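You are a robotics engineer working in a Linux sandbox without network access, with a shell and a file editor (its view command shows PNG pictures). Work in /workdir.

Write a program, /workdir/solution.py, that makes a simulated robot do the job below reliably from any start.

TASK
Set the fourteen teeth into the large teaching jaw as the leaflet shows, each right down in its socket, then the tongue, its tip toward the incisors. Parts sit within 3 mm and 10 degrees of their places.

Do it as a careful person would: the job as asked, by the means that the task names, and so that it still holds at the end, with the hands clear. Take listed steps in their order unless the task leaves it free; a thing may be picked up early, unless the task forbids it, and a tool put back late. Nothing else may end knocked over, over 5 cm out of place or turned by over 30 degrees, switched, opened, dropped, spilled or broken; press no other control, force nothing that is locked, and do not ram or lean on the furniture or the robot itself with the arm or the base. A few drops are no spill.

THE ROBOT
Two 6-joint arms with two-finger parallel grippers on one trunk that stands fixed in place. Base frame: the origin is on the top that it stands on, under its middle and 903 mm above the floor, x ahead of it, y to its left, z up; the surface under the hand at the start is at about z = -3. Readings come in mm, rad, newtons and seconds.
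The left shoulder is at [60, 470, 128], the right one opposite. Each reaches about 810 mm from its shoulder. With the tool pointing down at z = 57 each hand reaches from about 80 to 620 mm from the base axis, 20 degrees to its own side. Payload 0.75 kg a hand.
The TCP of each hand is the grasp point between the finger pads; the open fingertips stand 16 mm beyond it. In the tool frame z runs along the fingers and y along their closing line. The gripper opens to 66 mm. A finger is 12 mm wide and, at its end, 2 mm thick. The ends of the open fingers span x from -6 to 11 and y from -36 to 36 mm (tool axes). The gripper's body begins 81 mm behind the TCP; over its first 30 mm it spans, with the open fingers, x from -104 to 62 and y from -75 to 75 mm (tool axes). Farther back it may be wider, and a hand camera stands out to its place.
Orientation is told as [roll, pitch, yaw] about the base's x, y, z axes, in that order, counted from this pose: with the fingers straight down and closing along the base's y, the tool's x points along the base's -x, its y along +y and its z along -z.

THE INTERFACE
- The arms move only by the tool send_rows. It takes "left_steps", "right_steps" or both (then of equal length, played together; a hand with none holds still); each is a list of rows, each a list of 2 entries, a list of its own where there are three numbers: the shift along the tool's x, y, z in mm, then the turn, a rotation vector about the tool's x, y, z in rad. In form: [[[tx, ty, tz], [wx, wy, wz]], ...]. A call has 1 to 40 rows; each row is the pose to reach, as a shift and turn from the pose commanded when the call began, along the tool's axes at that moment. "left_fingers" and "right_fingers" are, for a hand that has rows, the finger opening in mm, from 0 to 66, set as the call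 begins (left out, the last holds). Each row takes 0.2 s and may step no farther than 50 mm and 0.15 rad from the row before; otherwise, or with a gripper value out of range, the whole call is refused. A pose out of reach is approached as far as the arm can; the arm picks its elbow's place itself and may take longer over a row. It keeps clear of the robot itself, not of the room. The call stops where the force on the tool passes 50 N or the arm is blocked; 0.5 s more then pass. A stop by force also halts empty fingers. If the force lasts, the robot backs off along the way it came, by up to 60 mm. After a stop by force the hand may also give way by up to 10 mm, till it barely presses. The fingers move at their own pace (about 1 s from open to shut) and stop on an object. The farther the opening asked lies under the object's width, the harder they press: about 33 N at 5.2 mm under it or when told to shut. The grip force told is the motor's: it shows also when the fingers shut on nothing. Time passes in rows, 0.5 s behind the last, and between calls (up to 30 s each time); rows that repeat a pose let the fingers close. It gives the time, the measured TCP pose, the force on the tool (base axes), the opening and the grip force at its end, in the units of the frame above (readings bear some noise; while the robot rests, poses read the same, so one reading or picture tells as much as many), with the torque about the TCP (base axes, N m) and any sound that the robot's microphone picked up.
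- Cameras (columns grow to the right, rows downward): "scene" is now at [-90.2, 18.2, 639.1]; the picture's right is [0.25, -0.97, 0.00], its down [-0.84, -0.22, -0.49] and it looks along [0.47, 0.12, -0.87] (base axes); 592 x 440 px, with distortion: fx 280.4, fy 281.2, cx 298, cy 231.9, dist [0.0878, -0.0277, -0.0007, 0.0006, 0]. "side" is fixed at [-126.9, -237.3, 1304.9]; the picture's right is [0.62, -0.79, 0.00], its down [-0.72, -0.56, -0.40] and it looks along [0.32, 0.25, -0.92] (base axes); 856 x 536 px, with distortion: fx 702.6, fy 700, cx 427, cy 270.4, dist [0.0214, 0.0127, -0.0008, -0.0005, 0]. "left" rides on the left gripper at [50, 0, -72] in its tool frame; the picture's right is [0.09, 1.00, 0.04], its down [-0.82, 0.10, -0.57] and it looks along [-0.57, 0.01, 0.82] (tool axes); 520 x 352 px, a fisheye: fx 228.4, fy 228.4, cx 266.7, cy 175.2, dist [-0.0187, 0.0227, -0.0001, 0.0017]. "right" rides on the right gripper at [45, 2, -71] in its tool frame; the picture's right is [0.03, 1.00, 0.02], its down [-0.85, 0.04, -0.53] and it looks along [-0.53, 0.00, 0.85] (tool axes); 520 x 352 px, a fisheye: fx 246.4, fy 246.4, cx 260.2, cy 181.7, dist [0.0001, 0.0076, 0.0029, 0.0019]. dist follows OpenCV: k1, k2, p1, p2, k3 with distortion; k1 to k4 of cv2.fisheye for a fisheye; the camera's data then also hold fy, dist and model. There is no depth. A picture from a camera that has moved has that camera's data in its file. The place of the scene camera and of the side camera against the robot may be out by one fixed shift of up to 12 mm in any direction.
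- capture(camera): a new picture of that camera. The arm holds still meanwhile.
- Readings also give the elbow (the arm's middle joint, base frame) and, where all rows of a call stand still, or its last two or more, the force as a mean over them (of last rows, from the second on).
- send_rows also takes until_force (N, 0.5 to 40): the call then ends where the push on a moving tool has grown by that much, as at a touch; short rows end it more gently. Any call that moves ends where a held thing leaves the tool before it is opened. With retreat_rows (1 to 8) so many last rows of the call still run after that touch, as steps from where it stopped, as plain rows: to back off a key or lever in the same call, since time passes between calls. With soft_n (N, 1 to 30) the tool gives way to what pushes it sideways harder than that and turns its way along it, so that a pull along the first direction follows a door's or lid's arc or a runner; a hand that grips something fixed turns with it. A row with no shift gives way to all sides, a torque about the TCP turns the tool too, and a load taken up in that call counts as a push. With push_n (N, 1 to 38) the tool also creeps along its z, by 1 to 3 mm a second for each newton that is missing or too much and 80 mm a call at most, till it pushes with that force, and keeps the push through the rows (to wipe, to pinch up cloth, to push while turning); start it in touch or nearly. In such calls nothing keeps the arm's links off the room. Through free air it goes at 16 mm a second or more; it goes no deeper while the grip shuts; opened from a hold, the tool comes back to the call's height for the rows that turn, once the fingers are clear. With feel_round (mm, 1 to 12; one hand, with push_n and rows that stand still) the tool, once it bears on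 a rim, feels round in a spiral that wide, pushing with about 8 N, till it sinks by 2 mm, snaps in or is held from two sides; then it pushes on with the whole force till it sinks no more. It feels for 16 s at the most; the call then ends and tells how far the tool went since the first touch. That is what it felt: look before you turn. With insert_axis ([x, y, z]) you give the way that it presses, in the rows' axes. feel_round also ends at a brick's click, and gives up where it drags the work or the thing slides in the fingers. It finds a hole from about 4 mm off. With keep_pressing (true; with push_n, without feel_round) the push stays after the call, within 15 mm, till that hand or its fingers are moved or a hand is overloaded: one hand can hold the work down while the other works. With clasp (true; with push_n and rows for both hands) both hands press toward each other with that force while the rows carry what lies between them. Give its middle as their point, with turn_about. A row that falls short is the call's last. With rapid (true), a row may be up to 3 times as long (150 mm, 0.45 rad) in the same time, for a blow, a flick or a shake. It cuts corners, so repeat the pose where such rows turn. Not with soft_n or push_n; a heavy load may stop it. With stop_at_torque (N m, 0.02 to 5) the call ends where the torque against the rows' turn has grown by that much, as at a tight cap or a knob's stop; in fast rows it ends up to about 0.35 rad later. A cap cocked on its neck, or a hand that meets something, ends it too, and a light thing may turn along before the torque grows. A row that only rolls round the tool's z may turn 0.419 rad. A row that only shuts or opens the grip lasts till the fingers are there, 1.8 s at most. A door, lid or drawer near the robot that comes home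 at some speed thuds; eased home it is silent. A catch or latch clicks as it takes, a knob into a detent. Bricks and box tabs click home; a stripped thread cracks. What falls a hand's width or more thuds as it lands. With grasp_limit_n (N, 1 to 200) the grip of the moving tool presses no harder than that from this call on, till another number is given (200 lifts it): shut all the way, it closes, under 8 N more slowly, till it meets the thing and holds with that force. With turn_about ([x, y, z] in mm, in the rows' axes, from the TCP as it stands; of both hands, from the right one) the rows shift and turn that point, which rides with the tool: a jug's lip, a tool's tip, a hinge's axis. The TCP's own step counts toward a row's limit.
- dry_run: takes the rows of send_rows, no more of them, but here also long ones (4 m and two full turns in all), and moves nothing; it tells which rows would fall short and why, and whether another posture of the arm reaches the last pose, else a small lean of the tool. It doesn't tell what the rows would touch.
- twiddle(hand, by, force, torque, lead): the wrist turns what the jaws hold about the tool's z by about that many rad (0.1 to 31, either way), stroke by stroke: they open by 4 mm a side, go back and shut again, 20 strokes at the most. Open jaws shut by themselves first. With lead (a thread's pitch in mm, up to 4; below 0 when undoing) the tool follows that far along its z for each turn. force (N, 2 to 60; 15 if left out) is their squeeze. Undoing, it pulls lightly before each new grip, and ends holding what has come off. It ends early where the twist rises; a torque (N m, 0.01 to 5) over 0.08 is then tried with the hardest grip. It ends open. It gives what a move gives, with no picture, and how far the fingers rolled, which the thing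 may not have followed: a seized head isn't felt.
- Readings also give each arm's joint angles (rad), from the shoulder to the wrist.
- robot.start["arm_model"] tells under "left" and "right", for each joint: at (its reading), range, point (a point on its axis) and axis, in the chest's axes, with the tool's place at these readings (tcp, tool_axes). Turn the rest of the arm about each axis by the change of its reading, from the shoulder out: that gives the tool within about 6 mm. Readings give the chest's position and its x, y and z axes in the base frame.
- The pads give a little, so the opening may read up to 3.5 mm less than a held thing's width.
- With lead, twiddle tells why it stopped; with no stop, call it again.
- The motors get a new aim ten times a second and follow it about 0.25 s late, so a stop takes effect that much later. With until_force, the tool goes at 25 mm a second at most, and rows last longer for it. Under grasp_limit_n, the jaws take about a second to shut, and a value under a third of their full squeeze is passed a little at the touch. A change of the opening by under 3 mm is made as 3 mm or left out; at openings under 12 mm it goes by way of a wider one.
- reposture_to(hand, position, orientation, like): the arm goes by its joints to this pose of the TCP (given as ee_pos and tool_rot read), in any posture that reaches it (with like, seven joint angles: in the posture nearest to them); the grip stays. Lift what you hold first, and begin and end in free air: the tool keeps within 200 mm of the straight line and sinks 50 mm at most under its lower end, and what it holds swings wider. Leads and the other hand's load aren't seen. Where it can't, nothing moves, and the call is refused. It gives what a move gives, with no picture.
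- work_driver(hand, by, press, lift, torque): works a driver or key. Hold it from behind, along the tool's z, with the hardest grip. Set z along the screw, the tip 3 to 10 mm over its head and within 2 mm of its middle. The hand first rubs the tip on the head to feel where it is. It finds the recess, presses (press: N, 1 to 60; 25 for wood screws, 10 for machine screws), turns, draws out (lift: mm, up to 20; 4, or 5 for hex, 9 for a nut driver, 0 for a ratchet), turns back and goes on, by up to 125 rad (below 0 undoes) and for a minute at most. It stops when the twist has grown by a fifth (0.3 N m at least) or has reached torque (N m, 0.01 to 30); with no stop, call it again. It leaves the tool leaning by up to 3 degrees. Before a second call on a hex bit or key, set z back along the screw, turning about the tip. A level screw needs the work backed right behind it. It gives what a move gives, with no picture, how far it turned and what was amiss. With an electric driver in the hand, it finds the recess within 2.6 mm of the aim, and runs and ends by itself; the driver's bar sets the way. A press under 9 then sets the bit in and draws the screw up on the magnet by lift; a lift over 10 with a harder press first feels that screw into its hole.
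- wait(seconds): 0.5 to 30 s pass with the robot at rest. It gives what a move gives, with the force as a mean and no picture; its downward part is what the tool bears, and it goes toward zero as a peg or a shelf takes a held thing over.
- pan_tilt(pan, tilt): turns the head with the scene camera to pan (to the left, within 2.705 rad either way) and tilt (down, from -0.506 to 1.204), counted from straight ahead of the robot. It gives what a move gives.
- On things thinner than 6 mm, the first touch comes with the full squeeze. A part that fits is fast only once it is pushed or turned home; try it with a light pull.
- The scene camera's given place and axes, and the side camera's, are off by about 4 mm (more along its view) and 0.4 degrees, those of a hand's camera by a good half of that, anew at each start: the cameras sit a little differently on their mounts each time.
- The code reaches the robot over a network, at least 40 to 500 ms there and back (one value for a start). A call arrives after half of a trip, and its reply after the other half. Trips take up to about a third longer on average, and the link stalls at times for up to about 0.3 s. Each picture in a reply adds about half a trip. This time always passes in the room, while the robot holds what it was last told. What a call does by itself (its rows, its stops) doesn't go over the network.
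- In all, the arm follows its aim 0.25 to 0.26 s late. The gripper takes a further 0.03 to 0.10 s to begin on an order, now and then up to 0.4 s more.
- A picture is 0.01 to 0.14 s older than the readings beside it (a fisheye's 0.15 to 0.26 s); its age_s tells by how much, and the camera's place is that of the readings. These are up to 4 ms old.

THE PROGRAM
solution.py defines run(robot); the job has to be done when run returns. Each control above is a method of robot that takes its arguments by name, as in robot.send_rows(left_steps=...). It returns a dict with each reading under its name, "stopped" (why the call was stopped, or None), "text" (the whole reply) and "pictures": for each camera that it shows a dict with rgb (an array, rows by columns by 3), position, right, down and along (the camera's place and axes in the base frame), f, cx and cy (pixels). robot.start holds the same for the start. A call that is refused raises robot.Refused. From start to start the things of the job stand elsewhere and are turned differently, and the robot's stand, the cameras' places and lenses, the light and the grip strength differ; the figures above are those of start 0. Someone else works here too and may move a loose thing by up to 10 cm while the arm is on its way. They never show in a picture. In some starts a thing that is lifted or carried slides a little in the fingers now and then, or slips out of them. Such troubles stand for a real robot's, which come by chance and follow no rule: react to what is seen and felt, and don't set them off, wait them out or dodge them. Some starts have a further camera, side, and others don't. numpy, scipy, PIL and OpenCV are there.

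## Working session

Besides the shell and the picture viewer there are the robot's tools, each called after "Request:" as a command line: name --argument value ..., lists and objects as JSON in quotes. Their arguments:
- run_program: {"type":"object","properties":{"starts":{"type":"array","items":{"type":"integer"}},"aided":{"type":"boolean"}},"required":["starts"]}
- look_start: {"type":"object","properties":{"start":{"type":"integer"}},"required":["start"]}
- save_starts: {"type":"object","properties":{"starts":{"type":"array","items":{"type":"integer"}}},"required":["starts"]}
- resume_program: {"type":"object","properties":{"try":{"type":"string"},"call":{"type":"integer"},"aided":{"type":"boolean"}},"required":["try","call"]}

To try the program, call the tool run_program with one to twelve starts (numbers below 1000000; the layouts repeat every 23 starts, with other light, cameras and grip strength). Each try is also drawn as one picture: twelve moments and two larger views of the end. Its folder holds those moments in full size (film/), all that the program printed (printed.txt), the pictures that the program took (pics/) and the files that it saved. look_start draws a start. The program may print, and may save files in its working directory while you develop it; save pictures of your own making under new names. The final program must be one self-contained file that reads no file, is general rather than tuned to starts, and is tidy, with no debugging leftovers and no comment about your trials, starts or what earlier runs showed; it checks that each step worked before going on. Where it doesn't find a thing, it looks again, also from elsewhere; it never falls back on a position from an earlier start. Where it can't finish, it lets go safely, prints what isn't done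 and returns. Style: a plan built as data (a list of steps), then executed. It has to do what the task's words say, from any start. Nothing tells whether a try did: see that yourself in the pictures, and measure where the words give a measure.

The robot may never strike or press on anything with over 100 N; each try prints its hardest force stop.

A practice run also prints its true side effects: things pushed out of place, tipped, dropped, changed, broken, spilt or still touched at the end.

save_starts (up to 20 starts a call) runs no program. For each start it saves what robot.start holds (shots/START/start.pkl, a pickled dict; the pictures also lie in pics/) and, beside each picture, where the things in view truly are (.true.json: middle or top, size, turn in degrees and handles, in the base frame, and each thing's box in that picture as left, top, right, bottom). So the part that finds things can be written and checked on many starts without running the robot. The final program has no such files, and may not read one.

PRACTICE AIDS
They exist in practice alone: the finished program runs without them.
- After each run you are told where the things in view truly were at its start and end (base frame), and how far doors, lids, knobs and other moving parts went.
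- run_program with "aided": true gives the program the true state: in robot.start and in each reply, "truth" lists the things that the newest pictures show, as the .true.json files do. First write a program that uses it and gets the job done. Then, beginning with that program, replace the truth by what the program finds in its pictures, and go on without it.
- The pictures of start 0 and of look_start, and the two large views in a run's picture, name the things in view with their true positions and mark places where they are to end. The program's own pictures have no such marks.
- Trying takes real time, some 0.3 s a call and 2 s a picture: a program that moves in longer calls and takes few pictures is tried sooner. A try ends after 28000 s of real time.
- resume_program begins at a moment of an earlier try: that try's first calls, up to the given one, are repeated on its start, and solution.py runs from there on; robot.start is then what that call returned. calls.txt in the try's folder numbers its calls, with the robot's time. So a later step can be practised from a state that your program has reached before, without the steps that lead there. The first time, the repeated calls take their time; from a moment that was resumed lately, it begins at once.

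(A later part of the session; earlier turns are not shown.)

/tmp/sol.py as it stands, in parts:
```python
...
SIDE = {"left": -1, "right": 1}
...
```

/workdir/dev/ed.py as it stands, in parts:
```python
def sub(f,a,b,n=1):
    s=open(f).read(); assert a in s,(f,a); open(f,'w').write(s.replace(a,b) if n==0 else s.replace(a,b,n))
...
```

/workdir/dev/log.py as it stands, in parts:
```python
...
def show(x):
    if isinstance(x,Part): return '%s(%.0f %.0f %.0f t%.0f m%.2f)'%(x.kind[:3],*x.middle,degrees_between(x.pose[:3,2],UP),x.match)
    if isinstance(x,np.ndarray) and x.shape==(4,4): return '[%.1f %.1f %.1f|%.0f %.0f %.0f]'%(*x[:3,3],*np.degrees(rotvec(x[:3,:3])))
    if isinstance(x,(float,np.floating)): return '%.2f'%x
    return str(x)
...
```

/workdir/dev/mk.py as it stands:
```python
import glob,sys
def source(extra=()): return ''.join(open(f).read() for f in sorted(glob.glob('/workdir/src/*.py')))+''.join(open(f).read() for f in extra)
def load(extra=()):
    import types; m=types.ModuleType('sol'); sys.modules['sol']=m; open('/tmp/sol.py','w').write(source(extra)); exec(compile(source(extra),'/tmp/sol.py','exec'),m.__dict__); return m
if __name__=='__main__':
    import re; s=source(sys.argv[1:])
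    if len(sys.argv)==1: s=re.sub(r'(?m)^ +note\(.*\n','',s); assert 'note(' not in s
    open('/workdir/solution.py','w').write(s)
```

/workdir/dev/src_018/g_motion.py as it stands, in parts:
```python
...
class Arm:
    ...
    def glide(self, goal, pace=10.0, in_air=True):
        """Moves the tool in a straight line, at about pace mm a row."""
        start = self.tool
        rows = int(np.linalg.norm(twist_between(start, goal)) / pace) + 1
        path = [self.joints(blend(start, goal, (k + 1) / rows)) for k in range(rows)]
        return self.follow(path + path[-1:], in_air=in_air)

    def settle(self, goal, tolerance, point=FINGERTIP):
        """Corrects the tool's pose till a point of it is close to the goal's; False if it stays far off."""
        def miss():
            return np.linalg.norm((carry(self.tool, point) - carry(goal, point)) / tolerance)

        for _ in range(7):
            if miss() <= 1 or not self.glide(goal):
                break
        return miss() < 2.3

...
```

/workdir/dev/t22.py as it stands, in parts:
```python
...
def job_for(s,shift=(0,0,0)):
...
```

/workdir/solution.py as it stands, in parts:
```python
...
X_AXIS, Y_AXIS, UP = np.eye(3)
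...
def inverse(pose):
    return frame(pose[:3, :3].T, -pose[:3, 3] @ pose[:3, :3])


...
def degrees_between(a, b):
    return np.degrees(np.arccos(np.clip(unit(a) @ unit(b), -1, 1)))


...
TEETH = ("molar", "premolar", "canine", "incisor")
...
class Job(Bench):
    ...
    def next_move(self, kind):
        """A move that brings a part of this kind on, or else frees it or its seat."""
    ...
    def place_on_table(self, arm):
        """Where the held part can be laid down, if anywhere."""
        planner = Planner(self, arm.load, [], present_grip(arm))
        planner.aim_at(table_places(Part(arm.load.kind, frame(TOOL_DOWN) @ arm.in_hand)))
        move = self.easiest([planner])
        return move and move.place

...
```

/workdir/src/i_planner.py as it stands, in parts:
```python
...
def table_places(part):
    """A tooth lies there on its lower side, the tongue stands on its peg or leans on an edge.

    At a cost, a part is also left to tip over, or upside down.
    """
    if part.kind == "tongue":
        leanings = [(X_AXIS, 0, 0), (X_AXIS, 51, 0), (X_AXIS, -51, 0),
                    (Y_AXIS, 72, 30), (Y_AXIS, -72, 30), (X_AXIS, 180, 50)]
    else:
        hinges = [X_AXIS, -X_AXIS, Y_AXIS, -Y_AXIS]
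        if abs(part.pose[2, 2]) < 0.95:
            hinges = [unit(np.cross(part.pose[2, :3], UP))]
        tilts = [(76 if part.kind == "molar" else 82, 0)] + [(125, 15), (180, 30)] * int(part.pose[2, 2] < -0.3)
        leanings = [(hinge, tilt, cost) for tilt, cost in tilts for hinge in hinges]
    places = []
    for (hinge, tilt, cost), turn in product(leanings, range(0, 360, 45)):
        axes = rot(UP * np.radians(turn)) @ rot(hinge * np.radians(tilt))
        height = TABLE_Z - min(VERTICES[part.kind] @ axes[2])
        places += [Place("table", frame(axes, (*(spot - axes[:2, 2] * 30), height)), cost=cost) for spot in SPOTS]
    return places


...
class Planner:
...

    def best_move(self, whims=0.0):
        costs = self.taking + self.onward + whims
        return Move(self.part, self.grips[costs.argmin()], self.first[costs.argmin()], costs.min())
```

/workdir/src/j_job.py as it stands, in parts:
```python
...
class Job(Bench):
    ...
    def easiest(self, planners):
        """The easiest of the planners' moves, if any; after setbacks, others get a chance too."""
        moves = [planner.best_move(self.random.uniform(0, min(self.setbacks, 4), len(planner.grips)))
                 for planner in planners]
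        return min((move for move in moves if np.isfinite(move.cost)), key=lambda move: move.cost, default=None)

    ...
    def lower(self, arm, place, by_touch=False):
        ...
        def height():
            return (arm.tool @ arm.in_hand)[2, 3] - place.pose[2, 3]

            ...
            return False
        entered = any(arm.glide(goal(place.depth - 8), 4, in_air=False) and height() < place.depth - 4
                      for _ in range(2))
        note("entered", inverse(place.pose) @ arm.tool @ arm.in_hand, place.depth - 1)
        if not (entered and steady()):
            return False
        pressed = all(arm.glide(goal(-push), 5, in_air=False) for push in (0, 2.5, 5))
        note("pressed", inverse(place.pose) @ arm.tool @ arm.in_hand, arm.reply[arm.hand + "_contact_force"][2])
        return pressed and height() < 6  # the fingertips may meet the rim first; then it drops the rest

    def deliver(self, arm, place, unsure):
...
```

```bash
cd /workdir && cat src/a_geometry.py src/b_camera.py src/c_kit.py
```

```text
"""Sets fourteen teeth and the tongue into the large teaching jaw.

All places are kept in the frame of the kit: origin on top of the mat where the jaw
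belongs, x along the mat, y toward the molars, z up, in millimetres of the nominal model.
The kit's place and size and the errors of both arms are measured from the pictures.
"""
from dataclasses import dataclass, replace
from itertools import product
from typing import Callable

import cv2
import numpy as np
from scipy import ndimage
from scipy.interpolate import CubicSpline
from scipy.linalg import block_diag
from scipy.spatial import ConvexHull
from scipy.spatial.transform import Rotation

# ---------------------------------------------------------------------------- geometry

X_AXIS, Y_AXIS, UP = np.eye(3)


def unit(v):
    return v / (np.linalg.norm(v, axis=-1, keepdims=True) + 1e-12)


def ramp(value, low, high):
    return np.clip((value - low) / (high - low), 0, 1)


def rot(vector):
    return cv2.Rodrigues(np.asarray(vector, float))[0]


def rotvec(matrix):
    return Rotation.from_matrix(matrix).as_rotvec()


def frame(rotation=np.eye(3), origin=(0, 0, 0)):
    pose = np.eye(4)
    pose[:3, :3], pose[:3, 3] = rotation, origin
    return pose


def inverse(pose):
    return frame(pose[:3, :3].T, -pose[:3, 3] @ pose[:3, :3])


def carry(pose, points):
    return np.asarray(points, float) @ pose[:3, :3].T + pose[:3, 3]


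def shifted(pose, shift):
    return frame(pose[:3, :3], pose[:3, 3] + shift)


def blend(a, b, share):
    turn = rot(rotvec(a[:3, :3].T @ b[:3, :3]) * share)
    return frame(a[:3, :3] @ turn, a[:3, 3] + (b[:3, 3] - a[:3, 3]) * share)


LEVER = 200.0  # a twist is a shift in mm and a turn in rad times this


def twisted(pose, twist):
    return pose @ frame(rot(twist[3:] / LEVER), twist[:3])


def twist_between(a, b):
    step = inverse(a) @ b
    return np.r_[step[:3, 3], rotvec(step[:3, :3]) * LEVER]


def degrees_between(a, b):
    return np.degrees(np.arccos(np.clip(unit(a) @ unit(b), -1, 1)))


def superellipse(half_x, half_y, power, count):
    angle = np.arange(count) * 2 * np.pi / count
    c, s = np.cos(angle), np.sin(angle)
    radius = (abs(c) ** power + abs(s) ** power) ** (-1 / power)
    return np.stack([half_x * radius * c, half_y * radius * s], 1)


def rectangle(x, y, half_x, half_y):
    return np.array([x, y]) + np.array([[-1, -1], [1, -1], [1, 1], [-1, 1]]) * [half_x, half_y]


# -------------------------------------------------------------------------- kinematics

SIDE = {"left": -1, "right": 1}
UPPER_ARM, FOREARM, HAND_LENGTH = np.array([59.55, 0, 300]), 300.0, 199.7
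TOOL_DOWN = np.diag([-1.0, 1, -1])
JOINT_RANGE = np.array([[-0.7, -1.6, 0.5, -2.6, 0.25, -2.98], [1.7, 1.17, 2.9, 2.6, 2.15, 2.98]])


def shoulder(hand):
    return np.array([60, -470.0 * SIDE[hand], 128])


def links(hand, q):
    """Elbow, wrist and tool pose in the base frame."""
    side = SIDE[hand]
    axes = rot(UP * side * q[0]) @ rot(Y_AXIS * q[1])
    elbow = shoulder(hand) + axes @ UPPER_ARM
    axes = axes @ rot(Y_AXIS * q[2])
    wrist = elbow + axes[:, 2] * FOREARM
    axes = axes @ rot(UP * side * q[3]) @ rot(Y_AXIS * q[4]) @ rot(UP * side * q[5])
    return elbow, wrist, frame(axes, wrist + axes[:, 2] * HAND_LENGTH)


def forward(hand, q):
    return links(hand, q)[2]


def joints_for(hand, pose):
    """Joint angles for a tool pose in the base frame; a stretched arm if it is too far."""
    side, upper = SIDE[hand], np.linalg.norm(UPPER_ARM)
    crank = np.arctan2(UPPER_ARM[0], UPPER_ARM[2])
    w = pose[:3, 3] - pose[:3, 2] * HAND_LENGTH - shoulder(hand)
    waist = np.arctan2(w[1], w[0])
    bend = np.arccos(np.clip((w @ w - upper ** 2 - FOREARM ** 2) / (2 * upper * FOREARM), -1, 1))
    lean = (np.arctan2(np.hypot(w[0], w[1]), w[2]) - crank
            - np.arctan2(FOREARM * np.sin(bend), upper + FOREARM * np.cos(bend)))
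    m = (rot(UP * waist) @ rot(Y_AXIS * (lean + bend + crank))).T @ pose[:3, :3]
    return np.array([side * waist, lean, bend + crank, side * np.arctan2(m[1, 2], m[0, 2]),
                     np.arccos(np.clip(m[2, 2], -1, 1)), side * np.arctan2(m[2, 1], -m[2, 0])])


def joint_margin(q):
    return min((q - JOINT_RANGE[0]).min(), (JOINT_RANGE[1] - q).min())


def gravity_load(q):
    """The weight's pull on each joint, about 1 where it is greatest."""
    pitch = q[1] + q[2]
    across = np.sin(pitch) * np.cos(q[3]) * np.cos(q[4]) + np.cos(pitch) * np.sin(q[4])
    reach = np.sin(pitch) * np.cos(q[4]) + np.cos(pitch) * np.cos(q[3]) * np.sin(q[4])
    outer = np.sin(pitch) + 0.2 * reach
    return np.array([0, 0.45 * np.sin(q[1] + 0.2) + 0.55 * outer, outer,
                     -np.sin(pitch) * np.sin(q[3]) * np.sin(q[4]), across, 0])


def read_pose(reply, hand):
    rotation = Rotation.from_euler("xyz", reply[hand + "_tool_rot"]).as_matrix() @ TOOL_DOWN
    return frame(rotation, reply[hand + "_ee_pos"])


# ---------------------------------------------------------------------------- pictures

class View:
    """A picture with its lens and the camera's pose."""

    def __init__(self, picture, kit=None):
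        self.rgb, self.kit = picture["rgb"], kit
        self.smooth = cv2.GaussianBlur(self.rgb, (0, 0), 0.55)
        axes = np.array([picture["right"], picture["down"], picture["along"]]).T
        self.pose = frame(Rotation.from_matrix(axes).as_matrix(), picture["position"])
        self.focal = np.array([picture["f"], picture.get("fy", picture["f"])])
        self.centre = np.array([picture["cx"], picture["cy"]])
        self.dist = np.array(picture.get("dist", np.zeros(5)), float)
        self.fisheye = picture.get("model") == "fisheye"
        self.free = np.ones(self.rgb.shape[:2], bool)

    @property
    def eye(self):
        return self.pose[:3, 3]

    def local(self, points):
        return (points - self.eye) @ self.pose[:3, :3]

    def lens(self, p):
        k = self.dist
        if self.fisheye:
            r = np.hypot(p[..., 0], p[..., 1]) + 1e-9
            t = np.arctan2(r, p[..., 2])
            s = np.minimum(t * t, 1.7)
            gain = t * (1 + s * (k[0] + s * (k[1] + s * (k[2] + s * k[3])))) / r
            return p[..., :2] * gain[..., None] * self.focal + self.centre
        depth = np.maximum(p[..., 2], 1e-3)
        x, y = p[..., 0] / depth, p[..., 1] / depth
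        s = np.minimum(x * x + y * y, 2.0)
        gain = 1 + s * (k[0] + s * (k[1] + s * k[4]))
        return np.stack([x * gain + 2 * k[2] * x * y + k[3] * (s + 2 * x * x),
                         y * gain + 2 * k[3] * x * y + k[2] * (s + 2 * y * y)],
                        -1) * self.focal + self.centre

    def project(self, points):
        return self.lens(self.local(points))

    def pick(self, image, pixels, outside=0):
        """The values of an image at the nearest pixels."""
        col, row = np.moveaxis(np.rint(pixels).astype(int), -1, 0)
        inside = (col >= 0) & (row >= 0) & (col < image.shape[1]) & (row < image.shape[0])
        values = image[row * inside, col * inside]
        values[~inside] = outside
        return values

    def slopes(self, points, normals):
        """How far each point's image moves along its normal per mm that the point moves."""
        p = self.local(points)
        steps = self.lens(p + np.eye(3)[:, None] * 0.01) - self.lens(p)
        return (steps * normals).sum(-1).T * 100 @ self.pose[:3, :3].T

    def twist_slopes(self, points, normals):
        """The same per unit of the camera's own twist."""
        slope = self.slopes(points, normals) @ self.pose[:3, :3]
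        return -np.hstack([slope, np.cross(self.local(points), slope) / LEVER])

    def profiles(self, pixels, normals, reach):
        """Offsets along the normals, and at each the colour and its drop from in to out."""
        offsets = np.arange(-reach - 1.5, reach + 1.6, 0.5)
        along = normals[:, ::-1] * [-1, 1]
        colour = 0.0
        for side in (-0.8, 0, 0.8):
            at = (pixels + along * side)[:, None] + normals[:, None] * offsets[:, None]
            colour += cv2.remap(self.smooth, at.astype(np.float32), None, cv2.INTER_LINEAR,
                                borderMode=cv2.BORDER_REPLICATE) / 3
        drop = colour[:, :-2] - colour[:, 2:]
        return offsets[2:-2], colour[:, 2:-2], (drop[:, :-2] + 2 * drop[:, 1:-1] + drop[:, 2:]) / 4


def strongest_edges(offsets, strength, reach):
    """For each profile the offset and the height of its best peak, near ones preferred."""
    before, here, after = strength[:, :-2], strength[:, 1:-1], strength[:, 2:]
    peaks = np.where((here >= before) & (here >= after), here, 0)
    best = np.argmax(peaks * np.exp(-0.5 * (offsets[1:-1] / reach) ** 2), 1)
    at = np.arange(len(best)), best
    shift = (before[at] - after[at]) / (2 * (before[at] - 2 * here[at] + after[at]) - 1e-9)
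    return offsets[1:-1][best] + 0.5 * np.clip(shift, -1, 1), peaks[at]


def robust_step(slopes, misses, trust, reach, stiffness, pull):
    """The least-squares step that heeds no outliers, held by a spring toward pull."""
    step = np.zeros(len(pull))
    for width in (0.6, 0.5, 0.3, 0.25, 0.25):
        weight = trust / (1 + ((misses - slopes @ step) / max(reach * width, 0.4)) ** 2)
        information = slopes.T @ (slopes * weight[:, None])
        step = np.linalg.solve(information + stiffness,
                               slopes.T @ (weight * misses) + stiffness @ pull)
    return step, information, misses - slopes @ step


def fill_hull(image, pixels, value):
    hull = cv2.convexHull(np.clip(pixels * 4, -2e4, 2e4).round().astype(np.int32))
    cv2.fillConvexPoly(image, hull, value, shift=2)


# ------------------------------------------------------------- the mat, holders and jaw

TABLE_Z, BASE_Z, RIM_Z, HOLDER_Z, POST_Z = -8.0, 14.7, 58.5, 18.0, 35.5
HOLDER_FLOOR_Z = 3.0
MAT = rectangle(0, -6.5, 295.6, 127.6)
JAW_BASE = np.array([[41.5, -95], [83.5, -60.7], [110.3, -1.2], [110.4, 95], [-110.4, 95],
                     [-110.3, -1.2], [-83.5, -60.7], [-41.5, -95]])
POST = (0, 38.4, 13.9, 24.75)
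GUM_OUTER = [(0, -77.4), (20, -74.8), (40, -66.7), (58, -53.8), (73.8, -34), (85.2, -12),
             (96.8, 16), (102.1, 46), (106.6, 74)]
GUM_INNER = [(0, -47.3), (11, -46.2), (22, -41.4), (32, -32.3), (47.1, -10), (52.5, 6),
             (56.8, 28), (60.8, 52), (63.3, 76)]
# kind, x, y, turn and half sizes of the mouth, in the leaflet's order
HALF_ARCH = [("molar", 81.65, 50.37, 1.45, 11.9, 10.6), ("molar", 75.64, 17.6, 1.33, 11.9, 10.7),
             ("premolar", 66.89, -8.83, 1.16, 7.7, 8.3), ("premolar", 56.55, -28.44, 0.99, 7.7, 8.4),
             ("canine", 42.42, -45.41, 0.73, 7.6, 7.7),
             ("incisor", 26.1, -56.58, 0.44, 6.1, 6.5), ("incisor", 8.97, -61.72, 0.15, 6.1, 6.5)]
SOCKETS = [(kind, side * x, y, side * turn, a, b)
           for kind, x, y, turn, a, b in HALF_ARCH for side in (1, -1)]
HOLDER_HALF = {"incisor": (11.35, 12), "canine": (12.65, 13.2), "premolar": (12.85, 13.85),
               "molar": (16.8, 16.3), "tongue": (25.45, 14.1)}
HOLDERS = [(kind, x, y) for x, rows, kinds in (
    (-170.2, (-101.1, -38.9, 23.3, 85.4), ("incisor", "molar", "premolar", "molar")),
    (-250.5, (-101.1, -38.9, 23.3, 85.4), ("premolar", "canine", "incisor", "molar")),
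    (170.2, (-101.1, -45.6, 9.9), ("canine", "incisor", "molar")),
    (250.5, (-101.1, -45.6, 9.9), ("premolar", "incisor", "premolar")),
    (212.4, (86.3,), ("tongue",))) for y, kind in zip(rows, kinds)]
# how the colour falls when an edge is crossed outward
DARK, CYAN, LIGHT, RED, HOLLOW = np.array([[-0.33, -0.33, -0.33], [0, 0.5, 0.5], [0.6, 0.4, 0],
                                           [1, -1, 0], [-1, 0, 0]])
GRID_ORIGIN, GRID_SHAPE = np.array([-540, -440]), (800, 1080)


def arch(half, count):
    """Points and tangents of a curve that is mirrored about the jaw's middle."""
    knots = np.vstack([np.array(half[:0:-1]) * [-1, 1], half])
    curve = CubicSpline(np.arange(len(knots)), knots)
    at = np.linspace(0.15, len(knots) - 1.15, count)
    return curve(at), unit(curve(at, 1))


def block_edges(corners, bottom, top, spacing, contrast):
    """Rows of point, tangent, the normals of both faces and contrast along a prism's edges."""
    sides = np.roll(corners, -1, 0) - corners
    for corner, side, last in zip(corners, sides, np.roll(sides, 1, 0)):
        tangent = np.r_[unit(side), 0]
        normal = np.cross(tangent, UP)
        count = max(3, round(np.linalg.norm(side) / spacing))
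        for share in 0.07 + 0.86 * (np.arange(count) + 0.5) / count:
            yield np.r_[corner + side * share, top, tangent, normal, UP, contrast]
            yield np.r_[corner + side * share, bottom, tangent, normal, -UP, contrast]
        if top - bottom > 15:
            behind = np.cross(np.r_[unit(last), 0], UP)
            yield np.r_[corner, (bottom + top) / 2, UP, normal, behind, contrast]


def mat_edges():
    yield from block_edges(MAT, TABLE_Z - 1, 0, 11, DARK)
    for kind, x, y in HOLDERS:
        yield from block_edges(rectangle(x, y, *HOLDER_HALF[kind]), 0, HOLDER_Z, 8, CYAN)


def jaw_edges():
    yield from block_edges(JAW_BASE, 0, BASE_Z, 9, LIGHT)
    yield from block_edges(rectangle(*POST), BASE_Z, POST_Z, 8, RED)
    for half, sign in ((GUM_OUTER, 1), (GUM_INNER, -1)):
        for point, (tx, ty) in zip(*arch(half, 48)):
            yield np.r_[point, BASE_Z, tx, ty, 0, sign * ty, -sign * tx, 0.12, -UP, RED]
    for _, x, y, turn, a, b in SOCKETS:
        rim = np.c_[superellipse(a, b, 2.74, 24), np.zeros(24)] @ rot(UP * turn).T + [x, y, RIM_Z]
        for point, tangent in zip(rim[1::2], unit(np.roll(rim[::2], -1, 0) - rim[::2])):
            lean = 0.1 * np.cross(tangent, UP)
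            yield np.r_[point, tangent, UP + lean, lean - UP, HOLLOW]


MAT_EDGES, JAW_EDGES = np.array(list(mat_edges())), np.array(list(jaw_edges()))


class Kit:
    """The mat with its holders and the loose jaw on it, as edges and as a grid of heights."""

    def __init__(self):
        self.jaw_known = True
        self.place_jaw(np.eye(4))

    @property
    def edges(self):
        return np.vstack([MAT_EDGES, self.jaw_edges]) if self.jaw_known else MAT_EDGES

    def place_jaw(self, pose):
        self.jaw = pose
        points, *directions, contrasts = np.split(JAW_EDGES, 5, 1)
        self.jaw_edges = np.hstack([carry(pose, points), *(d @ pose[:3, :3].T for d in directions), contrasts])
        outer, inner = arch(GUM_OUTER, 40)[0], arch(GUM_INNER, 40)[0]
        jaw = [(JAW_BASE, BASE_Z), (rectangle(*POST), POST_Z)]
        jaw += [(np.vstack([outer + (inner - outer) * inset, (inner + (outer - inner) * inset)[::-1]]), z)
                for inset, z in ((0, 30), (0.05, 45), (0.11, 53), (0.17, RIM_Z))]
        layers = [(MAT, 0)] + [(rectangle(x, y, *HOLDER_HALF[kind]), HOLDER_Z) for kind, x, y in HOLDERS]
        layers += [(corners @ pose[:2, :2].T + pose[:2, 3], z) for corners, z in jaw]
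        self.heights = np.full(GRID_SHAPE, TABLE_Z, np.float32)
        for corners, z in layers:
            cv2.fillPoly(self.heights, [np.round((corners - GRID_ORIGIN) * 16).astype(np.int32)], z, shift=4)
        self.cores = cv2.erode(self.heights, np.ones((3, 3)))
        self.floors = np.where(self.heights == HOLDER_Z, HOLDER_FLOOR_Z, self.heights.clip(max=BASE_Z))

    def sinkage(self, points):
        """How deep the points reach into table, mat or the jaw's base."""
        return min((on_grid(self.floors, points + (*aside, 0)) - points[:, 2]).max()
                   for aside in product((-2, 0, 2), repeat=2))


def on_grid(grid, points):
    cell = np.rint(points[..., :2] - GRID_ORIGIN).astype(int)
    return grid[cell[..., 1].clip(0, grid.shape[0] - 1), cell[..., 0].clip(0, grid.shape[1] - 1)]


def clear_sight(view, points, step=3.0):
    """Which points the kit doesn't hide from a view."""
    path = points[:, None] + unit(view.eye - points)[:, None] * np.arange(step, 110, step)[:, None]
    return (on_grid(view.kit.cores, path) < path[..., 2] + 0.5).all(1)


def seen_edges(view, edges, free):
    """Those of the edges that are in plain sight: points, pixels, outward normals and contrasts."""
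    points, tangents, face_a, face_b, contrasts = np.split(edges, 5, 1)
    sight = unit(view.eye - points)
    a, b = (sight * face_a).sum(1), (sight * face_b).sum(1)
    pixels = view.project(points)
    seen = (a * b < 0) & (np.maximum(a, b) > 0.08) & view.pick(free, pixels)
    seen[seen] = clear_sight(view, points[seen])
    points, pixels = points[seen], pixels[seen]
    normals = unit(view.project(points + tangents[seen] / 2) - pixels)[:, ::-1] * [1, -1]
    outward = view.project(points + (face_a + face_b)[seen] / 2) - pixels
    return points, pixels, normals * np.sign((outward * normals).sum(1))[:, None], contrasts[seen]


def edge_misses(view, seen, reach):
    """By how many pixels the picture shows each of the seen edges aside, and how surely."""
    _, pixels, normals, contrasts = seen
    if not len(pixels):
        return np.zeros((2, 0))
    offsets, colour, drop = view.profiles(pixels, normals, reach)
    misses, strength = strongest_edges(offsets, (drop * contrasts[:, None]).sum(-1), reach)
    return misses, ramp(strength / (colour.mean((1, 2)) + 40), 0.015, 0.055)


def edge_scorer(view, seen, blur):
    """Some of the seen edge points, and a function that rates sets of pixels as their images."""
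    points, _, normals, contrasts = (column[::len(seen[0]) // 250 + 1] for column in seen)
    image = cv2.GaussianBlur(np.log(view.rgb + np.float32(40)), (0, 0), blur)
    gradient = np.stack([cv2.Sobel(image, -1, 1, 0), cv2.Sobel(image, -1, 0, 1)], -1) / 8
    kinds, kind_of = np.unique(contrasts, axis=0, return_inverse=True)
    gradient = np.einsum("hwcd,kc->khwd", gradient, kinds)
    gradient *= view.free[..., None] / (np.linalg.norm(gradient, axis=-1, keepdims=True) + 0.02)

    def score(pixels):
        col, row = np.moveaxis(np.rint(pixels).astype(int), -1, 0)
        found = gradient[kind_of.ravel(), row.clip(0, image.shape[0] - 1), col.clip(0, image.shape[1] - 1)]
        match = -(found * normals).sum(-1)
        return (match * abs(match)).sum(-1) / max(len(points), 1)

    return points, score


def search_plane(view, seen, span, step):
    """The motion over the table that makes the seen edges match best, and how well they then do."""
    points, score = edge_scorer(view, seen, 1.8)
    shifts = np.array(list(product(range(-span, span + 1, step), range(-span, span + 1, step), [0])))
    best = (np.eye(4), -1)
    for turn in np.radians(np.arange(-30, 31, 2)):
        scores = score(view.project(points @ rot(UP * turn).T + shifts[:, None]))
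        if scores.max() > best[1]:
            best = (frame(rot(UP * turn), shifts[scores.argmax()]), scores.max())
    return best


def search_turns(view, seen, span):
    """Turns the camera, by up to span degrees, to where the seen edges match best."""
    points, score = edge_scorer(view, seen, 1.6)
    slopes = np.stack([view.twist_slopes(points, axis) for axis in np.eye(2)], 1)
    turns = np.radians(np.arange(-span, span + 0.01, min(1, span / 4))) * LEVER
    twists = np.array(list(product([0], [0], (-span, 0, span), turns, turns, turns[::2])))
    scores = score(view.project(points) + np.einsum("nij,hj->hni", slopes, twists))
    view.pose = twisted(view.pose, twists[scores.argmax()])


def align(view, edges, reaches, stiffness=np.eye(6) * 0.01):
    """Moves the camera till the edges match; gives the information and the share matched."""
    start = view.pose
    for reach in reaches:
        points, _, normals, _ = seen = edges()
        if len(points) < 25:
            return np.zeros((6, 6)), 0.0
        misses, trust = edge_misses(view, seen, reach)
        step, information, misses = robust_step(
            view.twist_slopes(points, normals), misses, trust, reach,
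            stiffness, twist_between(view.pose, start))
        view.pose = twisted(view.pose, step)
    return information / 0.5 ** 2, np.mean(trust * (abs(misses) < 0.7))


def locate(view, free, doubt):
    """Aligns a camera that may be so many degrees off with the kit, searching wider if that fails."""
    def edges():
        return seen_edges(view, view.kit.edges, free)

    start, results = view.pose, []
    for span in (0, 3) if doubt < 0.8 else (min(8, 2 * doubt), 6):
        view.pose = start
        if span:
            search_turns(view, edges(), span)
        information, share = align(view, edges, (8, 5, 3, 2, 2) if span else (4, 2, 2))
        results.append((share, view.pose, information))
        if share > 0.65:
            break
    return max(results, key=lambda result: result[0] + 0.05 * (result is results[0]))


def jaw_has_moved(view, free):
    """Whether a view looks down on the jaw's place and misses its edges there."""
    misses, trust = edge_misses(view, seen_edges(view, view.kit.jaw_edges, free), 2)
    steep = degrees_between(view.eye - carry(view.kit.jaw, 40 * UP), UP) < 62
    note("jaw moved?", steep, np.mean(trust * (abs(misses) < 1)), len(misses)) if len(misses) >= 50 and np.mean(trust * (abs(misses) < 1)) < 0.5 else 0
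    return steep and len(misses) >= 50 and np.mean(trust * (abs(misses) < 1)) < 0.42


def fit_jaw(kit, sights):
    """Slides the jaw till its edges match in the sights, which are views with their masks."""
    for reach in (8, 5, 3, 2, 2):
        rows = []
        for view, free in sights:
            points, _, normals, _ = seen = seen_edges(view, kit.jaw_edges, free)
            slopes = view.slopes(points, normals)
            rows.append(np.column_stack([slopes[:, :2], np.cross(points, slopes)[:, 2] / LEVER,
                                         *edge_misses(view, seen, reach)]))
        rows = np.vstack(rows)
        step, _, misses = robust_step(rows[:, :3], rows[:, 3], rows[:, 4], reach, np.eye(3) / 100, np.zeros(3))
        kit.place_jaw(frame(rot(UP * step[2] / LEVER), (*step[:2], 0)) @ kit.jaw)
    return rows[:, 4] @ (abs(misses) < 0.9) / max(len(rows), 1)


class Calibration:
    """The kit's pose and scale, and each arm's joint offsets, flex, footing and camera mount."""

    KIT_SPREAD = [20, 20, 10, 0.05, 0.04]
    MOUNT_SPREAD = np.array([1.6, 1.6, 3, 1, 1, 1])
    ARM_SPREAD = [0.02, 0.01, 0.01, 0.06, 0.035, 0.05] + [0.007] * 6 + [1.5] * 6 + list(MOUNT_SPREAD)
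    SCATTER = np.diag([0.5] * 6) ** 2  # of a camera pose about this model

    def __init__(self, kit, mounts):
        """mounts holds for each hand the camera's pose in the tool frame and its information."""
        self.mounts = {hand: mounts[hand][0] for hand in SIDE}
        self.spread = np.r_[self.KIT_SPREAD, self.ARM_SPREAD, self.ARM_SPREAD]
        self.prior = np.zeros(len(self.spread))
        self.prior[:5] = *kit[:3, 3], np.arctan2(kit[1, 0], kit[0, 0]), 1
        self.values = self.prior.copy()
        self.stiffness = np.diag(self.spread ** -2.0)
        for k, hand in enumerate(SIDE, 1):
            end = len(self.KIT_SPREAD) + k * len(self.ARM_SPREAD)
            self.stiffness[end - 6:end, end - 6:end] += mounts[hand][1]
        self.covariance = np.linalg.inv(self.stiffness)
        self.sightings = []

    @property
    def scale(self):
        return self.values[4]

    def of_arm(self, hand):
        return np.split(np.split(self.values[5:], 2)[hand == "right"], 4)

    @property
    def kit(self):
        return frame(rot(UP * self.values[3]), self.values[:3])

    def to_kit(self, pose):
        pose = inverse(self.kit) @ pose
        return frame(pose[:3, :3], pose[:3, 3] / self.scale)

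    def footing(self, hand):
        foot = frame(origin=shoulder(hand))
        return twisted(foot, self.of_arm(hand)[2]) @ inverse(foot)

    def tool(self, hand, q):
        offsets, flex = self.of_arm(hand)[:2]
        return self.to_kit(self.footing(hand) @ forward(hand, q + offsets + flex * gravity_load(q)))

    def joints(self, hand, tool):
        offsets, flex = self.of_arm(hand)[:2]
        pose = inverse(self.footing(hand)) @ self.kit @ frame(tool[:3, :3], tool[:3, 3] * self.scale)
        q = joints_for(hand, pose) - offsets
        return q - flex * gravity_load(q)

    def mount(self, hand):
        mount = twisted(self.mounts[hand], self.of_arm(hand)[3])
        return frame(mount[:3, :3], mount[:3, 3] / self.scale)

    def camera(self, hand, q):
        return self.tool(hand, q) @ self.mount(hand)

    def slopes(self, hand, q):
        here, kept, columns = self.camera(hand, q), self.values, []
        for step in np.diag(self.spread * 0.01):
            self.values = kept + step
            columns.append(twist_between(here, self.camera(hand, q)) / step.sum())
        self.values = kept
        return np.array(columns).T

    def doubt(self, hand, q):
        """How far, in degrees of its view, a camera may be from where it is reckoned."""
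        slopes = self.slopes(hand, q)
        return np.degrees(np.sqrt(np.trace(slopes @ self.covariance @ slopes.T)) / LEVER)

    def learn(self, hand, q, camera, information):
        weight = np.linalg.solve(information @ self.SCATTER + np.eye(6), information)
        self.sightings.append((hand, q, camera, weight, self.slopes(hand, q)))
        for _ in range(3 if len(self.sightings) < 20 else 1):
            normal = self.stiffness.copy()
            gradient = normal @ (self.prior - self.values)
            for hand, q, camera, weight, slopes in self.sightings:
                miss = twist_between(self.camera(hand, q), camera)
                weight = weight / np.sqrt(1 + miss @ weight @ miss / 20)
                normal += slopes.T @ weight @ slopes
                gradient += slopes.T @ weight @ miss
            self.covariance = np.linalg.inv(normal)
            self.values = self.values + self.covariance @ gradient

    def fuse(self, hand, q, camera, information):
        """The best guess of a camera's pose, from the arm and from the picture together."""
        reckoned = self.camera(hand, q)
        gain = np.linalg.solve(information + np.linalg.inv(self.SCATTER), information)
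        return twisted(reckoned, gain @ twist_between(reckoned, camera))
```

```bash
cd /workdir && cat src/f_seeing.py
```

```text
# -------------------------------------------------------------------- seeing the parts

TINT_AXES = np.array([[1, 0, -1], [0.5, -1, 0.5], [0.3, 0.4, 0.3]], np.float32).T  # warm, pink, light
BARE_TABLE = np.array(list(product(range(-300, 301, 8), range(-200, -140, 8), [TABLE_Z + 1])))
BLOOM = 0.2  # by so many pixels a bright part usually looks too wide


def tint(rgb):
    return np.log(rgb + np.float32(8)) @ TINT_AXES


def in_sight(view, points):
    return view.pick(view.free, view.project(points)) & clear_sight(view, points)


def neutral_tint(views):
    """The tint in which a camera shows the grey table."""
    colours = [view.pick(view.smooth, view.project(BARE_TABLE[in_sight(view, BARE_TABLE)]))
               for view in views]
    return np.median(tint(np.vstack(colours)), 0)


def paint(view, neutral):
    """Gives a view maps of how much each pixel looks like a tooth and like the tongue."""
    warm, pink, light = np.moveaxis(tint(view.smooth) - neutral, -1, 0)
    rosy = ramp(pink - 0.15 * warm, 0.015, 0.06)
    glare = np.maximum(ramp(light, 0.15, 0.3), ramp(view.smooth.max(-1), 245.0, 252.0))
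    view.ivory = np.maximum(ramp(warm, 0.02, 0.1), 0.6 * glare * ramp(warm, -0.14, -0.07)) * (1 - rosy)
    view.yellow = ramp(warm, 0.24, 0.34) * (1 - ramp(pink, -0.02, 0.02))
    view.red = ramp(warm, 0.15, 0.35) * rosy


def free_of(view, parts):
    """Where a view shows neither its own fingers nor these parts."""
    covered = np.zeros(view.free.shape, np.uint8)
    for part in parts:
        if view.local(part.middle)[2] > 10:
            for piece in PIECES[part.kind]:
                fill_hull(covered, view.project(carry(part.pose, piece[::2])), 1)
    return view.free & (cv2.dilate(covered, np.ones((3, 3))) == 0)


def outline(view, part, free):
    """Points, pixels and outward normals along the part's silhouette, where it can be seen."""
    loops = []
    for piece in PIECES[part.kind]:
        points = carry(part.pose, piece)
        pixels = view.project(points)
        rim = cv2.convexHull(pixels.astype(np.float32), returnPoints=False)[:, 0]
        loop = np.c_[points, pixels][np.r_[rim, rim[0]]]
        length = np.r_[0, np.cumsum(np.linalg.norm(np.diff(loop[:, 3:], axis=0), axis=1))]
        at = np.linspace(0, length[-1], int(np.clip(length[-1] / 2.5, 12, 70)), endpoint=False)
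        loop = np.stack([np.interp(at, length, column) for column in loop.T], 1)
        chords = np.roll(loop[:, 3:], -1, 0) - np.roll(loop[:, 3:], 1, 0)
        loops.append(np.c_[loop, unit(chords)[:, ::-1] * [1, -1]])
    kept = []
    for loop in loops:
        seen = view.pick(free, loop[:, 3:5]) & view.pick(free, loop[:, 3:5] + 2 * loop[:, 5:])
        for other in loops:
            if other is not loop:
                beyond = loop[:, 3:5] @ other[:, 5:].T - (other[:, 3:5] * other[:, 5:]).sum(1)
                seen &= beyond.max(1) > 0.7
        kept.append(loop[seen])
    kept = np.vstack(kept)
    return np.split(kept[clear_sight(view, kept[:, :3] + UP)], [3, 5], 1)


def outline_misses(view, part, free, reach):
    """Along the silhouette: slopes by the part's twist, normals, misses in pixels and trust."""
    points, pixels, normals = outline(view, part, free)
    if len(points) < 6:
        return np.zeros((0, 10))
    offsets, colour, drop = view.profiles(pixels, normals, reach)
    likeness = view.red if part.kind == "tongue" else view.ivory
    inside, outside = (view.pick(likeness, pixels[:, None] + normals[:, None] * (offsets[:, None] + side))
                       for side in (-1.5, 2))
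    strength = np.linalg.norm(drop, axis=-1) / (colour.mean(-1) + 40) * inside * (1 - 0.6 * outside)
    misses, strength = strongest_edges(offsets, strength, reach)
    slopes = view.slopes(points, normals) @ part.pose[:3, :3]
    turns = np.cross(carry(inverse(part.pose), points), slopes) / LEVER
    grain = np.hypot(0.87, 0.5 * np.linalg.norm(slopes, axis=1).mean())  # close up, the model's faults show
    return np.c_[slopes / grain, turns / grain, normals, misses / grain, ramp(strength, 0.008, 0.035)]


def spring(pivot, shifts, degrees, axes=np.eye(3)):
    """Stiffness of a twist that moves the pivot by about these mm and degrees along the axes."""
    motion = np.eye(6)
    motion[:3, 3:] = np.cross(np.eye(3), pivot).T / LEVER
    motion = block_diag(axes.T, axes.T) @ motion
    spread = np.r_[np.broadcast_to(shifts, 3), np.radians(np.broadcast_to(degrees, 3)) * LEVER]
    return motion.T @ np.diag(spread ** -2.0) @ motion


def play_in(in_hand, shifts, degrees):
    """The same for a part that has this pose in the fingers, along the tool's axes."""
    return spring(carry(inverse(in_hand), PAD), shifts, degrees, in_hand[:3, :3].T)


def fit(part, sights, stiffness, reaches):
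    """Moves a part till its silhouette matches in the sights, which are views with their masks.

    Gives the share of the silhouette that matches and the number of samples along it.
    """
    start, share, count = part.pose, 0.0, 0
    for reach in reaches:
        tables = [outline_misses(view, part, free, reach) for view, free in sights]
        table = np.vstack(tables + [np.zeros((0, 10))])
        if len(table) < 12:
            return 0.0, 0
        # every picture may also lie a little aside and show its edges a little too wide
        leeway = block_diag(*[np.c_[t[:, 6:8], np.ones(len(t))] for t in tables if len(t)])
        step, _, misses = robust_step(
            np.c_[table[:, :6], leeway], table[:, 8], table[:, 9], reach,
            block_diag(stiffness, np.eye(leeway.shape[1]) * 12),
            np.r_[twist_between(part.pose, start), np.tile((0, 0, BLOOM), leeway.shape[1] // 3)])
        part.pose = twisted(part.pose, step[:6])
        share, count = np.mean(table[:, 9] * np.exp(-0.5 * (misses / 0.6) ** 2)), len(table)
    return share, count


def sights_of(place, views, others):
    """The views that show a place from nearby, each with its mask of all other parts."""
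    near = [view for view in views
            if np.linalg.norm(view.eye - place) < 400 and in_sight(view, place[None] + 5 * UP)[0]]
    near.sort(key=lambda view: np.linalg.norm(view.eye - place))
    return [(view, free_of(view, others)) for view in near[:7]]


def best_fit(guesses, sights, kit, reaches=(7, 5, 3, 2, 2)):
    """The guess that can be made to match best without sinking into the kit."""
    for guess in guesses:
        stands = guess.pose[2, 2] > 0.99 and guess.pose[2, 3] < BASE_Z + 1
        leeway = ((10, 10, 2), (1, 1, 60)) if stands else ((10, 10, 10), (20, 20, 30))
        share, count = fit(guess, sights, spring(MIDDLES[guess.kind], *leeway), reaches)
        guess.match = share * count / (count + 15) - 0.15 * ramp(kit.sinkage(guess.points()), 2, 6)
    return max(guesses, key=lambda guess: guess.match)


def resting(kind, axes, middle, kit):
    """A part with its middle at this place; if it is upright, it stands on what is under it."""
    origin = middle - axes @ MIDDLES[kind]
    if axes[2, 2] > 0.99 and on_grid(kit.heights, origin) <= HOLDER_Z:
        origin[2] = on_grid(kit.floors, origin)
    return Part(kind, frame(axes, origin))


def identify(kinds, axes, middle, sights, kit):
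    """The part that matches best of all these kinds, spun any way about the axes' z."""
    spins = np.radians(np.arange(0, 360, 20) if "tongue" in kinds else np.arange(0, 180, 45))
    for _ in range(2):
        part = best_fit([resting(kind, axes @ rot(UP * spin), middle, kit)
                         for kind in kinds for spin in spins], sights, kit)
        axes, middle = part.pose[:3, :3], part.middle
    return part


class Votes:
    """How well the views agree, cell by cell over the table, that a part is there."""

    CORNER, CELL, SHAPE = np.array([-460, -320, -4]), 4, (231, 141, 28)

    def __init__(self, views, evidence, room):
        """evidence gives for a view a map from -1, against, to 1, and NaN where it can't tell."""
        cells = np.indices(self.SHAPE).reshape(3, -1).T * np.float32(self.CELL) + self.CORNER
        likely = np.flatnonzero(cells[:, 2] > on_grid(cv2.dilate(room, np.ones((5, 5))), cells) + 3)
        maps = [evidence(view) for view in views]
        ayes = sum(view.pick(image, view.project(cells[likely]), np.nan) >= 0
                   for view, image in zip(views, maps))
        likely = likely[ayes > 1]
        cells, total, weights = cells[likely], 0.0, 0.7
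        for view, image in zip(views, maps):
            vote = view.pick(image, view.project(cells), np.nan)
            weight = np.minimum(260 ** 2 / ((cells - view.eye) ** 2).sum(1), 1) * ~np.isnan(vote)
            weight[weight > 0] *= clear_sight(view, cells[weight > 0], 9.0)
            total, weights = total + weight * np.nan_to_num(vote), weights + weight
        self.votes = np.full(self.SHAPE, -0.3, np.float32)
        self.votes.flat[likely] = np.maximum(total / weights, -0.3)

    def at(self, points):
        cells = np.moveaxis((points - self.CORNER) / self.CELL, -1, 0)
        return ndimage.map_coordinates(self.votes, cells, order=1, cval=-0.3)

    def peaks(self, size, count):
        """The middles of the best lumps of about that many mm."""
        lumps = ndimage.gaussian_filter(self.votes, size / 3.5 / self.CELL, mode="constant", cval=-0.3)
        cells = np.argwhere((lumps == ndimage.maximum_filter(lumps, 5)) & (lumps > 0.02))
        return cells[np.argsort(-lumps[tuple(cells.T)])[:count]] * float(self.CELL) + self.CORNER

    def tooth_poses(self, peak):
        """Axes and middles of a tooth that stands, lies or leans through the peak."""
        yield np.eye(3), peak
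        body = np.array([(x * r, y * r, z) for x, y in product((-1, 0, 1), repeat=2)
                         for z, r in ((6, 7), (0, 8), (-6, 7), (-14, 5), (-22, 4), (-30, 2))])
        for tilt, count in ((80, 2), (50, 1), (115, 1), (180, 1)):
            turns = [rot(UP * a) @ rot(Y_AXIS * np.radians(tilt)) for a in np.arange(36) * np.pi / 18]
            options = [(axes, peak + axes[:, 2] * along) for axes in turns for along in range(0, 33, 4)]
            for _ in range(count):
                best = max(options, key=lambda option: self.at(carry(frame(*option), body)).sum())
                options = [option for option in options if option[0][:, 2] @ best[0][:, 2] < 0]
                yield best


def find_teeth(views, known, room, backdrops):
    """The teeth in the views besides the known parts; backdrops are cream outlines to look past."""
    def evidence(view):
        cream = np.zeros(view.free.shape, np.uint8)
        for points in backdrops:
            ahead = points[view.local(points)[:, 2] > 10]
            if len(ahead):
                fill_hull(cream, view.project(ahead), 1)
        vote = np.minimum(np.interp(view.ivory, (0, 0.6, 1), (-1, 0.1, 1)), np.maximum(view.yellow, 1 - cream))
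        return np.where(free_of(view, known), vote, np.nan)

    votes, found = Votes(views, evidence, room), []
    kinds = [kind for kind in TEETH if lacking(kind, known) > 0]
    for peak in votes.peaks(16, 40):
        if sum(lacking(kind, known + found) for kind in TEETH) <= 0:
            break
        if any(part.distance(peak) < 9 for part in known + found):
            continue
        sights, options = sights_of(peak, views, known + found), []
        for axes, middle in votes.tooth_poses(peak):
            options.append(identify(kinds, axes, middle, sights, views[0].kit))
            if options[-1].match > 0.68:
                break
        best = max(options, key=lambda part: part.match + 0.04 * (part is options[0]))
        if best.match > 0.52 and len(sights) > 1 and all(p.distance(best.middle) > 7 for p in known + found):
            found.append(best)
    return found


def find_tongue(views, known, room):
    """The tongue, in a list that is empty if the views don't show it."""
    votes = Votes(views, lambda view: np.where(free_of(view, known), 2 * view.red - 1, np.nan), room)
    kit = views[0].kit
    for peak in votes.peaks(40, 6):
        near = peak + np.array(list(product(range(-60, 61, 4), range(-60, 61, 4), [0])))
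        weights = votes.at(near).clip(0)
        middle, sights = weights @ near / weights.sum(), sights_of(peak, views, known)
        for roll in (0, np.pi):
            tongue = identify(["tongue"], rot(X_AXIS * roll), middle, sights, kit)
            if tongue.match < 0.7:
                leanings = [tongue.pose[:3, :3] @ rot(UP * spin) @ rot(axis * lean) for spin in (0, np.pi)
                            for axis in (X_AXIS, Y_AXIS) for lean in (-1.5, -0.8, -0.3, 0.3, 0.8, 1.5)]
                tongue = best_fit([tongue] + [resting("tongue", axes, middle, kit) for axes in leanings],
                                  sights, kit, (12, 9, 7, 5, 3, 2, 2))
            if tongue.match > 0.52:
                return [tongue]
    return []


@dataclass
class Leaflet:
    """The leaflet that leans behind the mat: the middle of its foot, and its turn."""

    x: float = 0.0
    y: float = 138.0
    turn: float = 0.0
    half_width: float = 270.0
    LEAN, LENGTH = 0.54, 310.0

    def points(self, across, up):
        spots = np.array(list(product(across, [0], up)))
        return spots @ (rot(UP * self.turn) @ rot(-X_AXIS * self.LEAN)).T + [self.x, self.y, TABLE_Z]

    def sheet(self):
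        return self.points(np.linspace(-1, 1, 15) * self.half_width, np.linspace(-3, self.LENGTH, 10))


def find_leaflet(views):
    """The leaflet stands where its print looks the same from everywhere, and reaches as far as that."""
    prints = []
    for view in views:
        light = tint(view.rgb)[..., 2]
        detail = cv2.GaussianBlur(light, (0, 0), 2) - cv2.GaussianBlur(light, (0, 0), 6)
        prints.append(np.tanh(detail / 0.05) * cv2.erode(view.free.astype(np.uint8), np.ones((13, 13))))

    def agreement(leaflet, across):
        points = leaflet.points(across, range(15, 200, 5))
        seen = np.array([view.pick(image, view.project(points)) for view, image in zip(views, prints)])
        return (seen.sum(0) ** 2 - (seen ** 2).sum(0)).reshape(len(across), -1).sum(1)

    leaflet = Leaflet(y=165)
    for ys, turns in ((range(-39, 40, 3), (-4, -2, 0, 2, 4)), (range(-2, 3), (-1.4, -0.7, 0, 0.7, 1.4))):
        leaflet = max((Leaflet(0, leaflet.y + y, leaflet.turn + np.radians(turn)) for y in ys for turn in turns),
                      key=lambda option: agreement(option, range(-150, 151, 7)).sum())
    across = np.arange(-300, 301, 4)
    profile = agreement(leaflet, across)
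    middle = across[np.convolve(profile.clip(0, np.median(profile)), np.ones(100), "same").argmax()]
    return Leaflet(*leaflet.points([middle], [0])[0, :2], leaflet.turn, 222.0)
```

```bash
cd /workdir && export OMP_NUM_THREADS=1 && cp -r src dev/src_024 && python3 - <<'E'
import sys; sys.path.insert(0,'dev')
from ed import *
sub('src/i_planner.py','''        tilts = [(76 if part.kind == "molar" else 82, 0)] + [(125, 15), (180, 30)] * int(part.pose[2, 2] < -0.3)
''','''        tilts = [(76 if part.kind == "molar" else 82, 0)]
        tilts += [(125, 15), (180, 30)] if part.pose[2, 2] < -0.3 else [(40, 30)] if part.pose[2, 2] > 0.5 else []
''')
sub('src/g_motion.py','''            if miss() <= 1 or not self.glide(goal):
                break
''','''            before = miss()
            if before <= 1 or not self.glide(goal) or miss() > max(before - 0.3, 3):
                break
''')
sub('src/j_job.py','''        moves = [planner.best_move(self.random.uniform(0, min(self.setbacks, 4), len(planner.grips)))
                 for planner in planners]
''','''        shunned = {hand: self.random.uniform(0, np.clip(2 * self.setbacks - 3, 0, 8)) for hand in SIDE}
        moves = [planner.best_move([shunned[grip.hand] + self.random.uniform(0, min(self.setbacks, 4))
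                                    for grip in planner.grips]) for planner in planners]
''')
sub('src/j_job.py','''        return pressed and height() < 6  # the fingertips may meet the rim first; then it drops the rest
''','''        return pressed and height() < 6 + 3 * by_touch  # where the fingertips meet the rim first, it drops the rest
''')
sub('src/i_planner.py','def best_move(self, whims=0.0):','def best_move(self, whims):')
E
grep -n "best_move" src/*.py dev/t22.py; timeout 550 python3 dev/t22.py 0 2 5 8 11 15
```

```text
src/i_planner.py:187:    def best_move(self, whims):
src/j_job.py:22:        moves = [planner.best_move([shunned[grip.hand] + self.random.uniform(0, min(self.setbacks, 4))
0 15 [357.  31.]  mL10:3 mR10:3 mL10:3 mL30:5 pL10:3 pR10:3 pL10:3 pLx-70T:22 pRx50H:11 pR10:3 cL-0:3 cR-0:4 iLx10:3 iL-0:3 iR-0:4 iR10:4 tR10:4 18
2 15 [342.  42.]  mL10:3 mR10:3 mL-0:3 mR30:5 pL10:3 pR10:3 pL-0:3 pR-0:3 cL-0:3 cR-0:4 iLx10:3 iL-0:3 iR-0:4 iR10:4 tR0:5 14
5 15 [358. -36.]  mR10:3 mL10:3 mL10:3 mL110T:16 mR-30:5 pR10:3 pL10:3 pR10:3 pL10:3 cR-0:3 cL-0:4 iRx10:3 iR-0:3 iL-0:4 iL10:4 tR10:3 17
8 15 [348. -74.]  mR10:3 mR20:3 mL10:3 mRr105T:22 mRx50H:11 mR20:3 pR10:3 pR10:3 pL10:3 pRx40H:10 pR-0:3 cR-0:4 cL10:4 iRx10:3 iR-0:3 iR10:4 iL20:5 tR10:3 26
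11 15 [356. -25.]  mR-0:3 mL10:3 mL10:3 mLx10H:9 mR30:4 pL10:3 pR10:3 pR10:3 pLx-80T:29 pRx50H:12 pR10:3 cL-0:3 cR-0:4 iRx10:3 iR-0:3 iL-0:4 iL10:4 tR10:3 19
15 15 [365. -99.]  mR10:3 mR10:3 mLx20:3 mL30:4 pR10:3 pLx20:3 pL50:8 pR50H:16 pR10:3 cR-0:3 cRx40H:12 cR10:4 iRx10:3 iR-0:3 iR-10:4 iL20:7 tR-0:3 18
```

```bash
cd /workdir && export OMP_NUM_THREADS=1 && cat > dev/t44.py <<'E'
import sys; sys.path.insert(0,'dev')
from t22 import *
job=job_for(1)
for kind in (*TEETH,'tongue'):
    m=job.next_move(kind); arm=job.arms[m.grip.hand]; arm.calibration=job.calibration
    arm.load,arm.in_hand=m.part,inverse(m.grip.tool); arm.reply=dict(arm.reply); arm.reply[arm.hand+'_width']=m.grip.width-1.3
    t0=time.time(); p=job.place_on_table(arm); print(kind,p and (show(p.pose),p.cost,degrees_between(p.pose[:3,2],UP)),round(time.time()-t0,1)); arm.load=None
E
python3 dev/t44.py; python3 dev/mk.py dev/log.py && cp solution.py dev/sol_025.py && rm dev/sol_026.py dev/sol_027.py; df -h /workdir | tail -1; du -sh runs
```

```text
molar ('[-13.6 -203.6 -4.5|-47 -19 -128]', 30, np.float64(40.00000000013657)) 0.3
premolar ('[-13.6 -203.6 -5.7|-38 16 -43]', 30, np.float64(40.00000000013657)) 0.2
canine ('[13.6 -203.6 -5.6|-47 19 128]', 30, np.float64(40.00000000013657)) 0.3
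incisor ('[13.6 -203.6 -5.9|-38 -16 43]', 30, np.float64(40.00000000013657)) 0.3
tongue ('[120.0 -190.0 -8.0|0 0 90]', 0, np.float64(0.00011459665254114654)) 0.2
/dev/vda        252G   15G   68G  18% /
12G	runs
```

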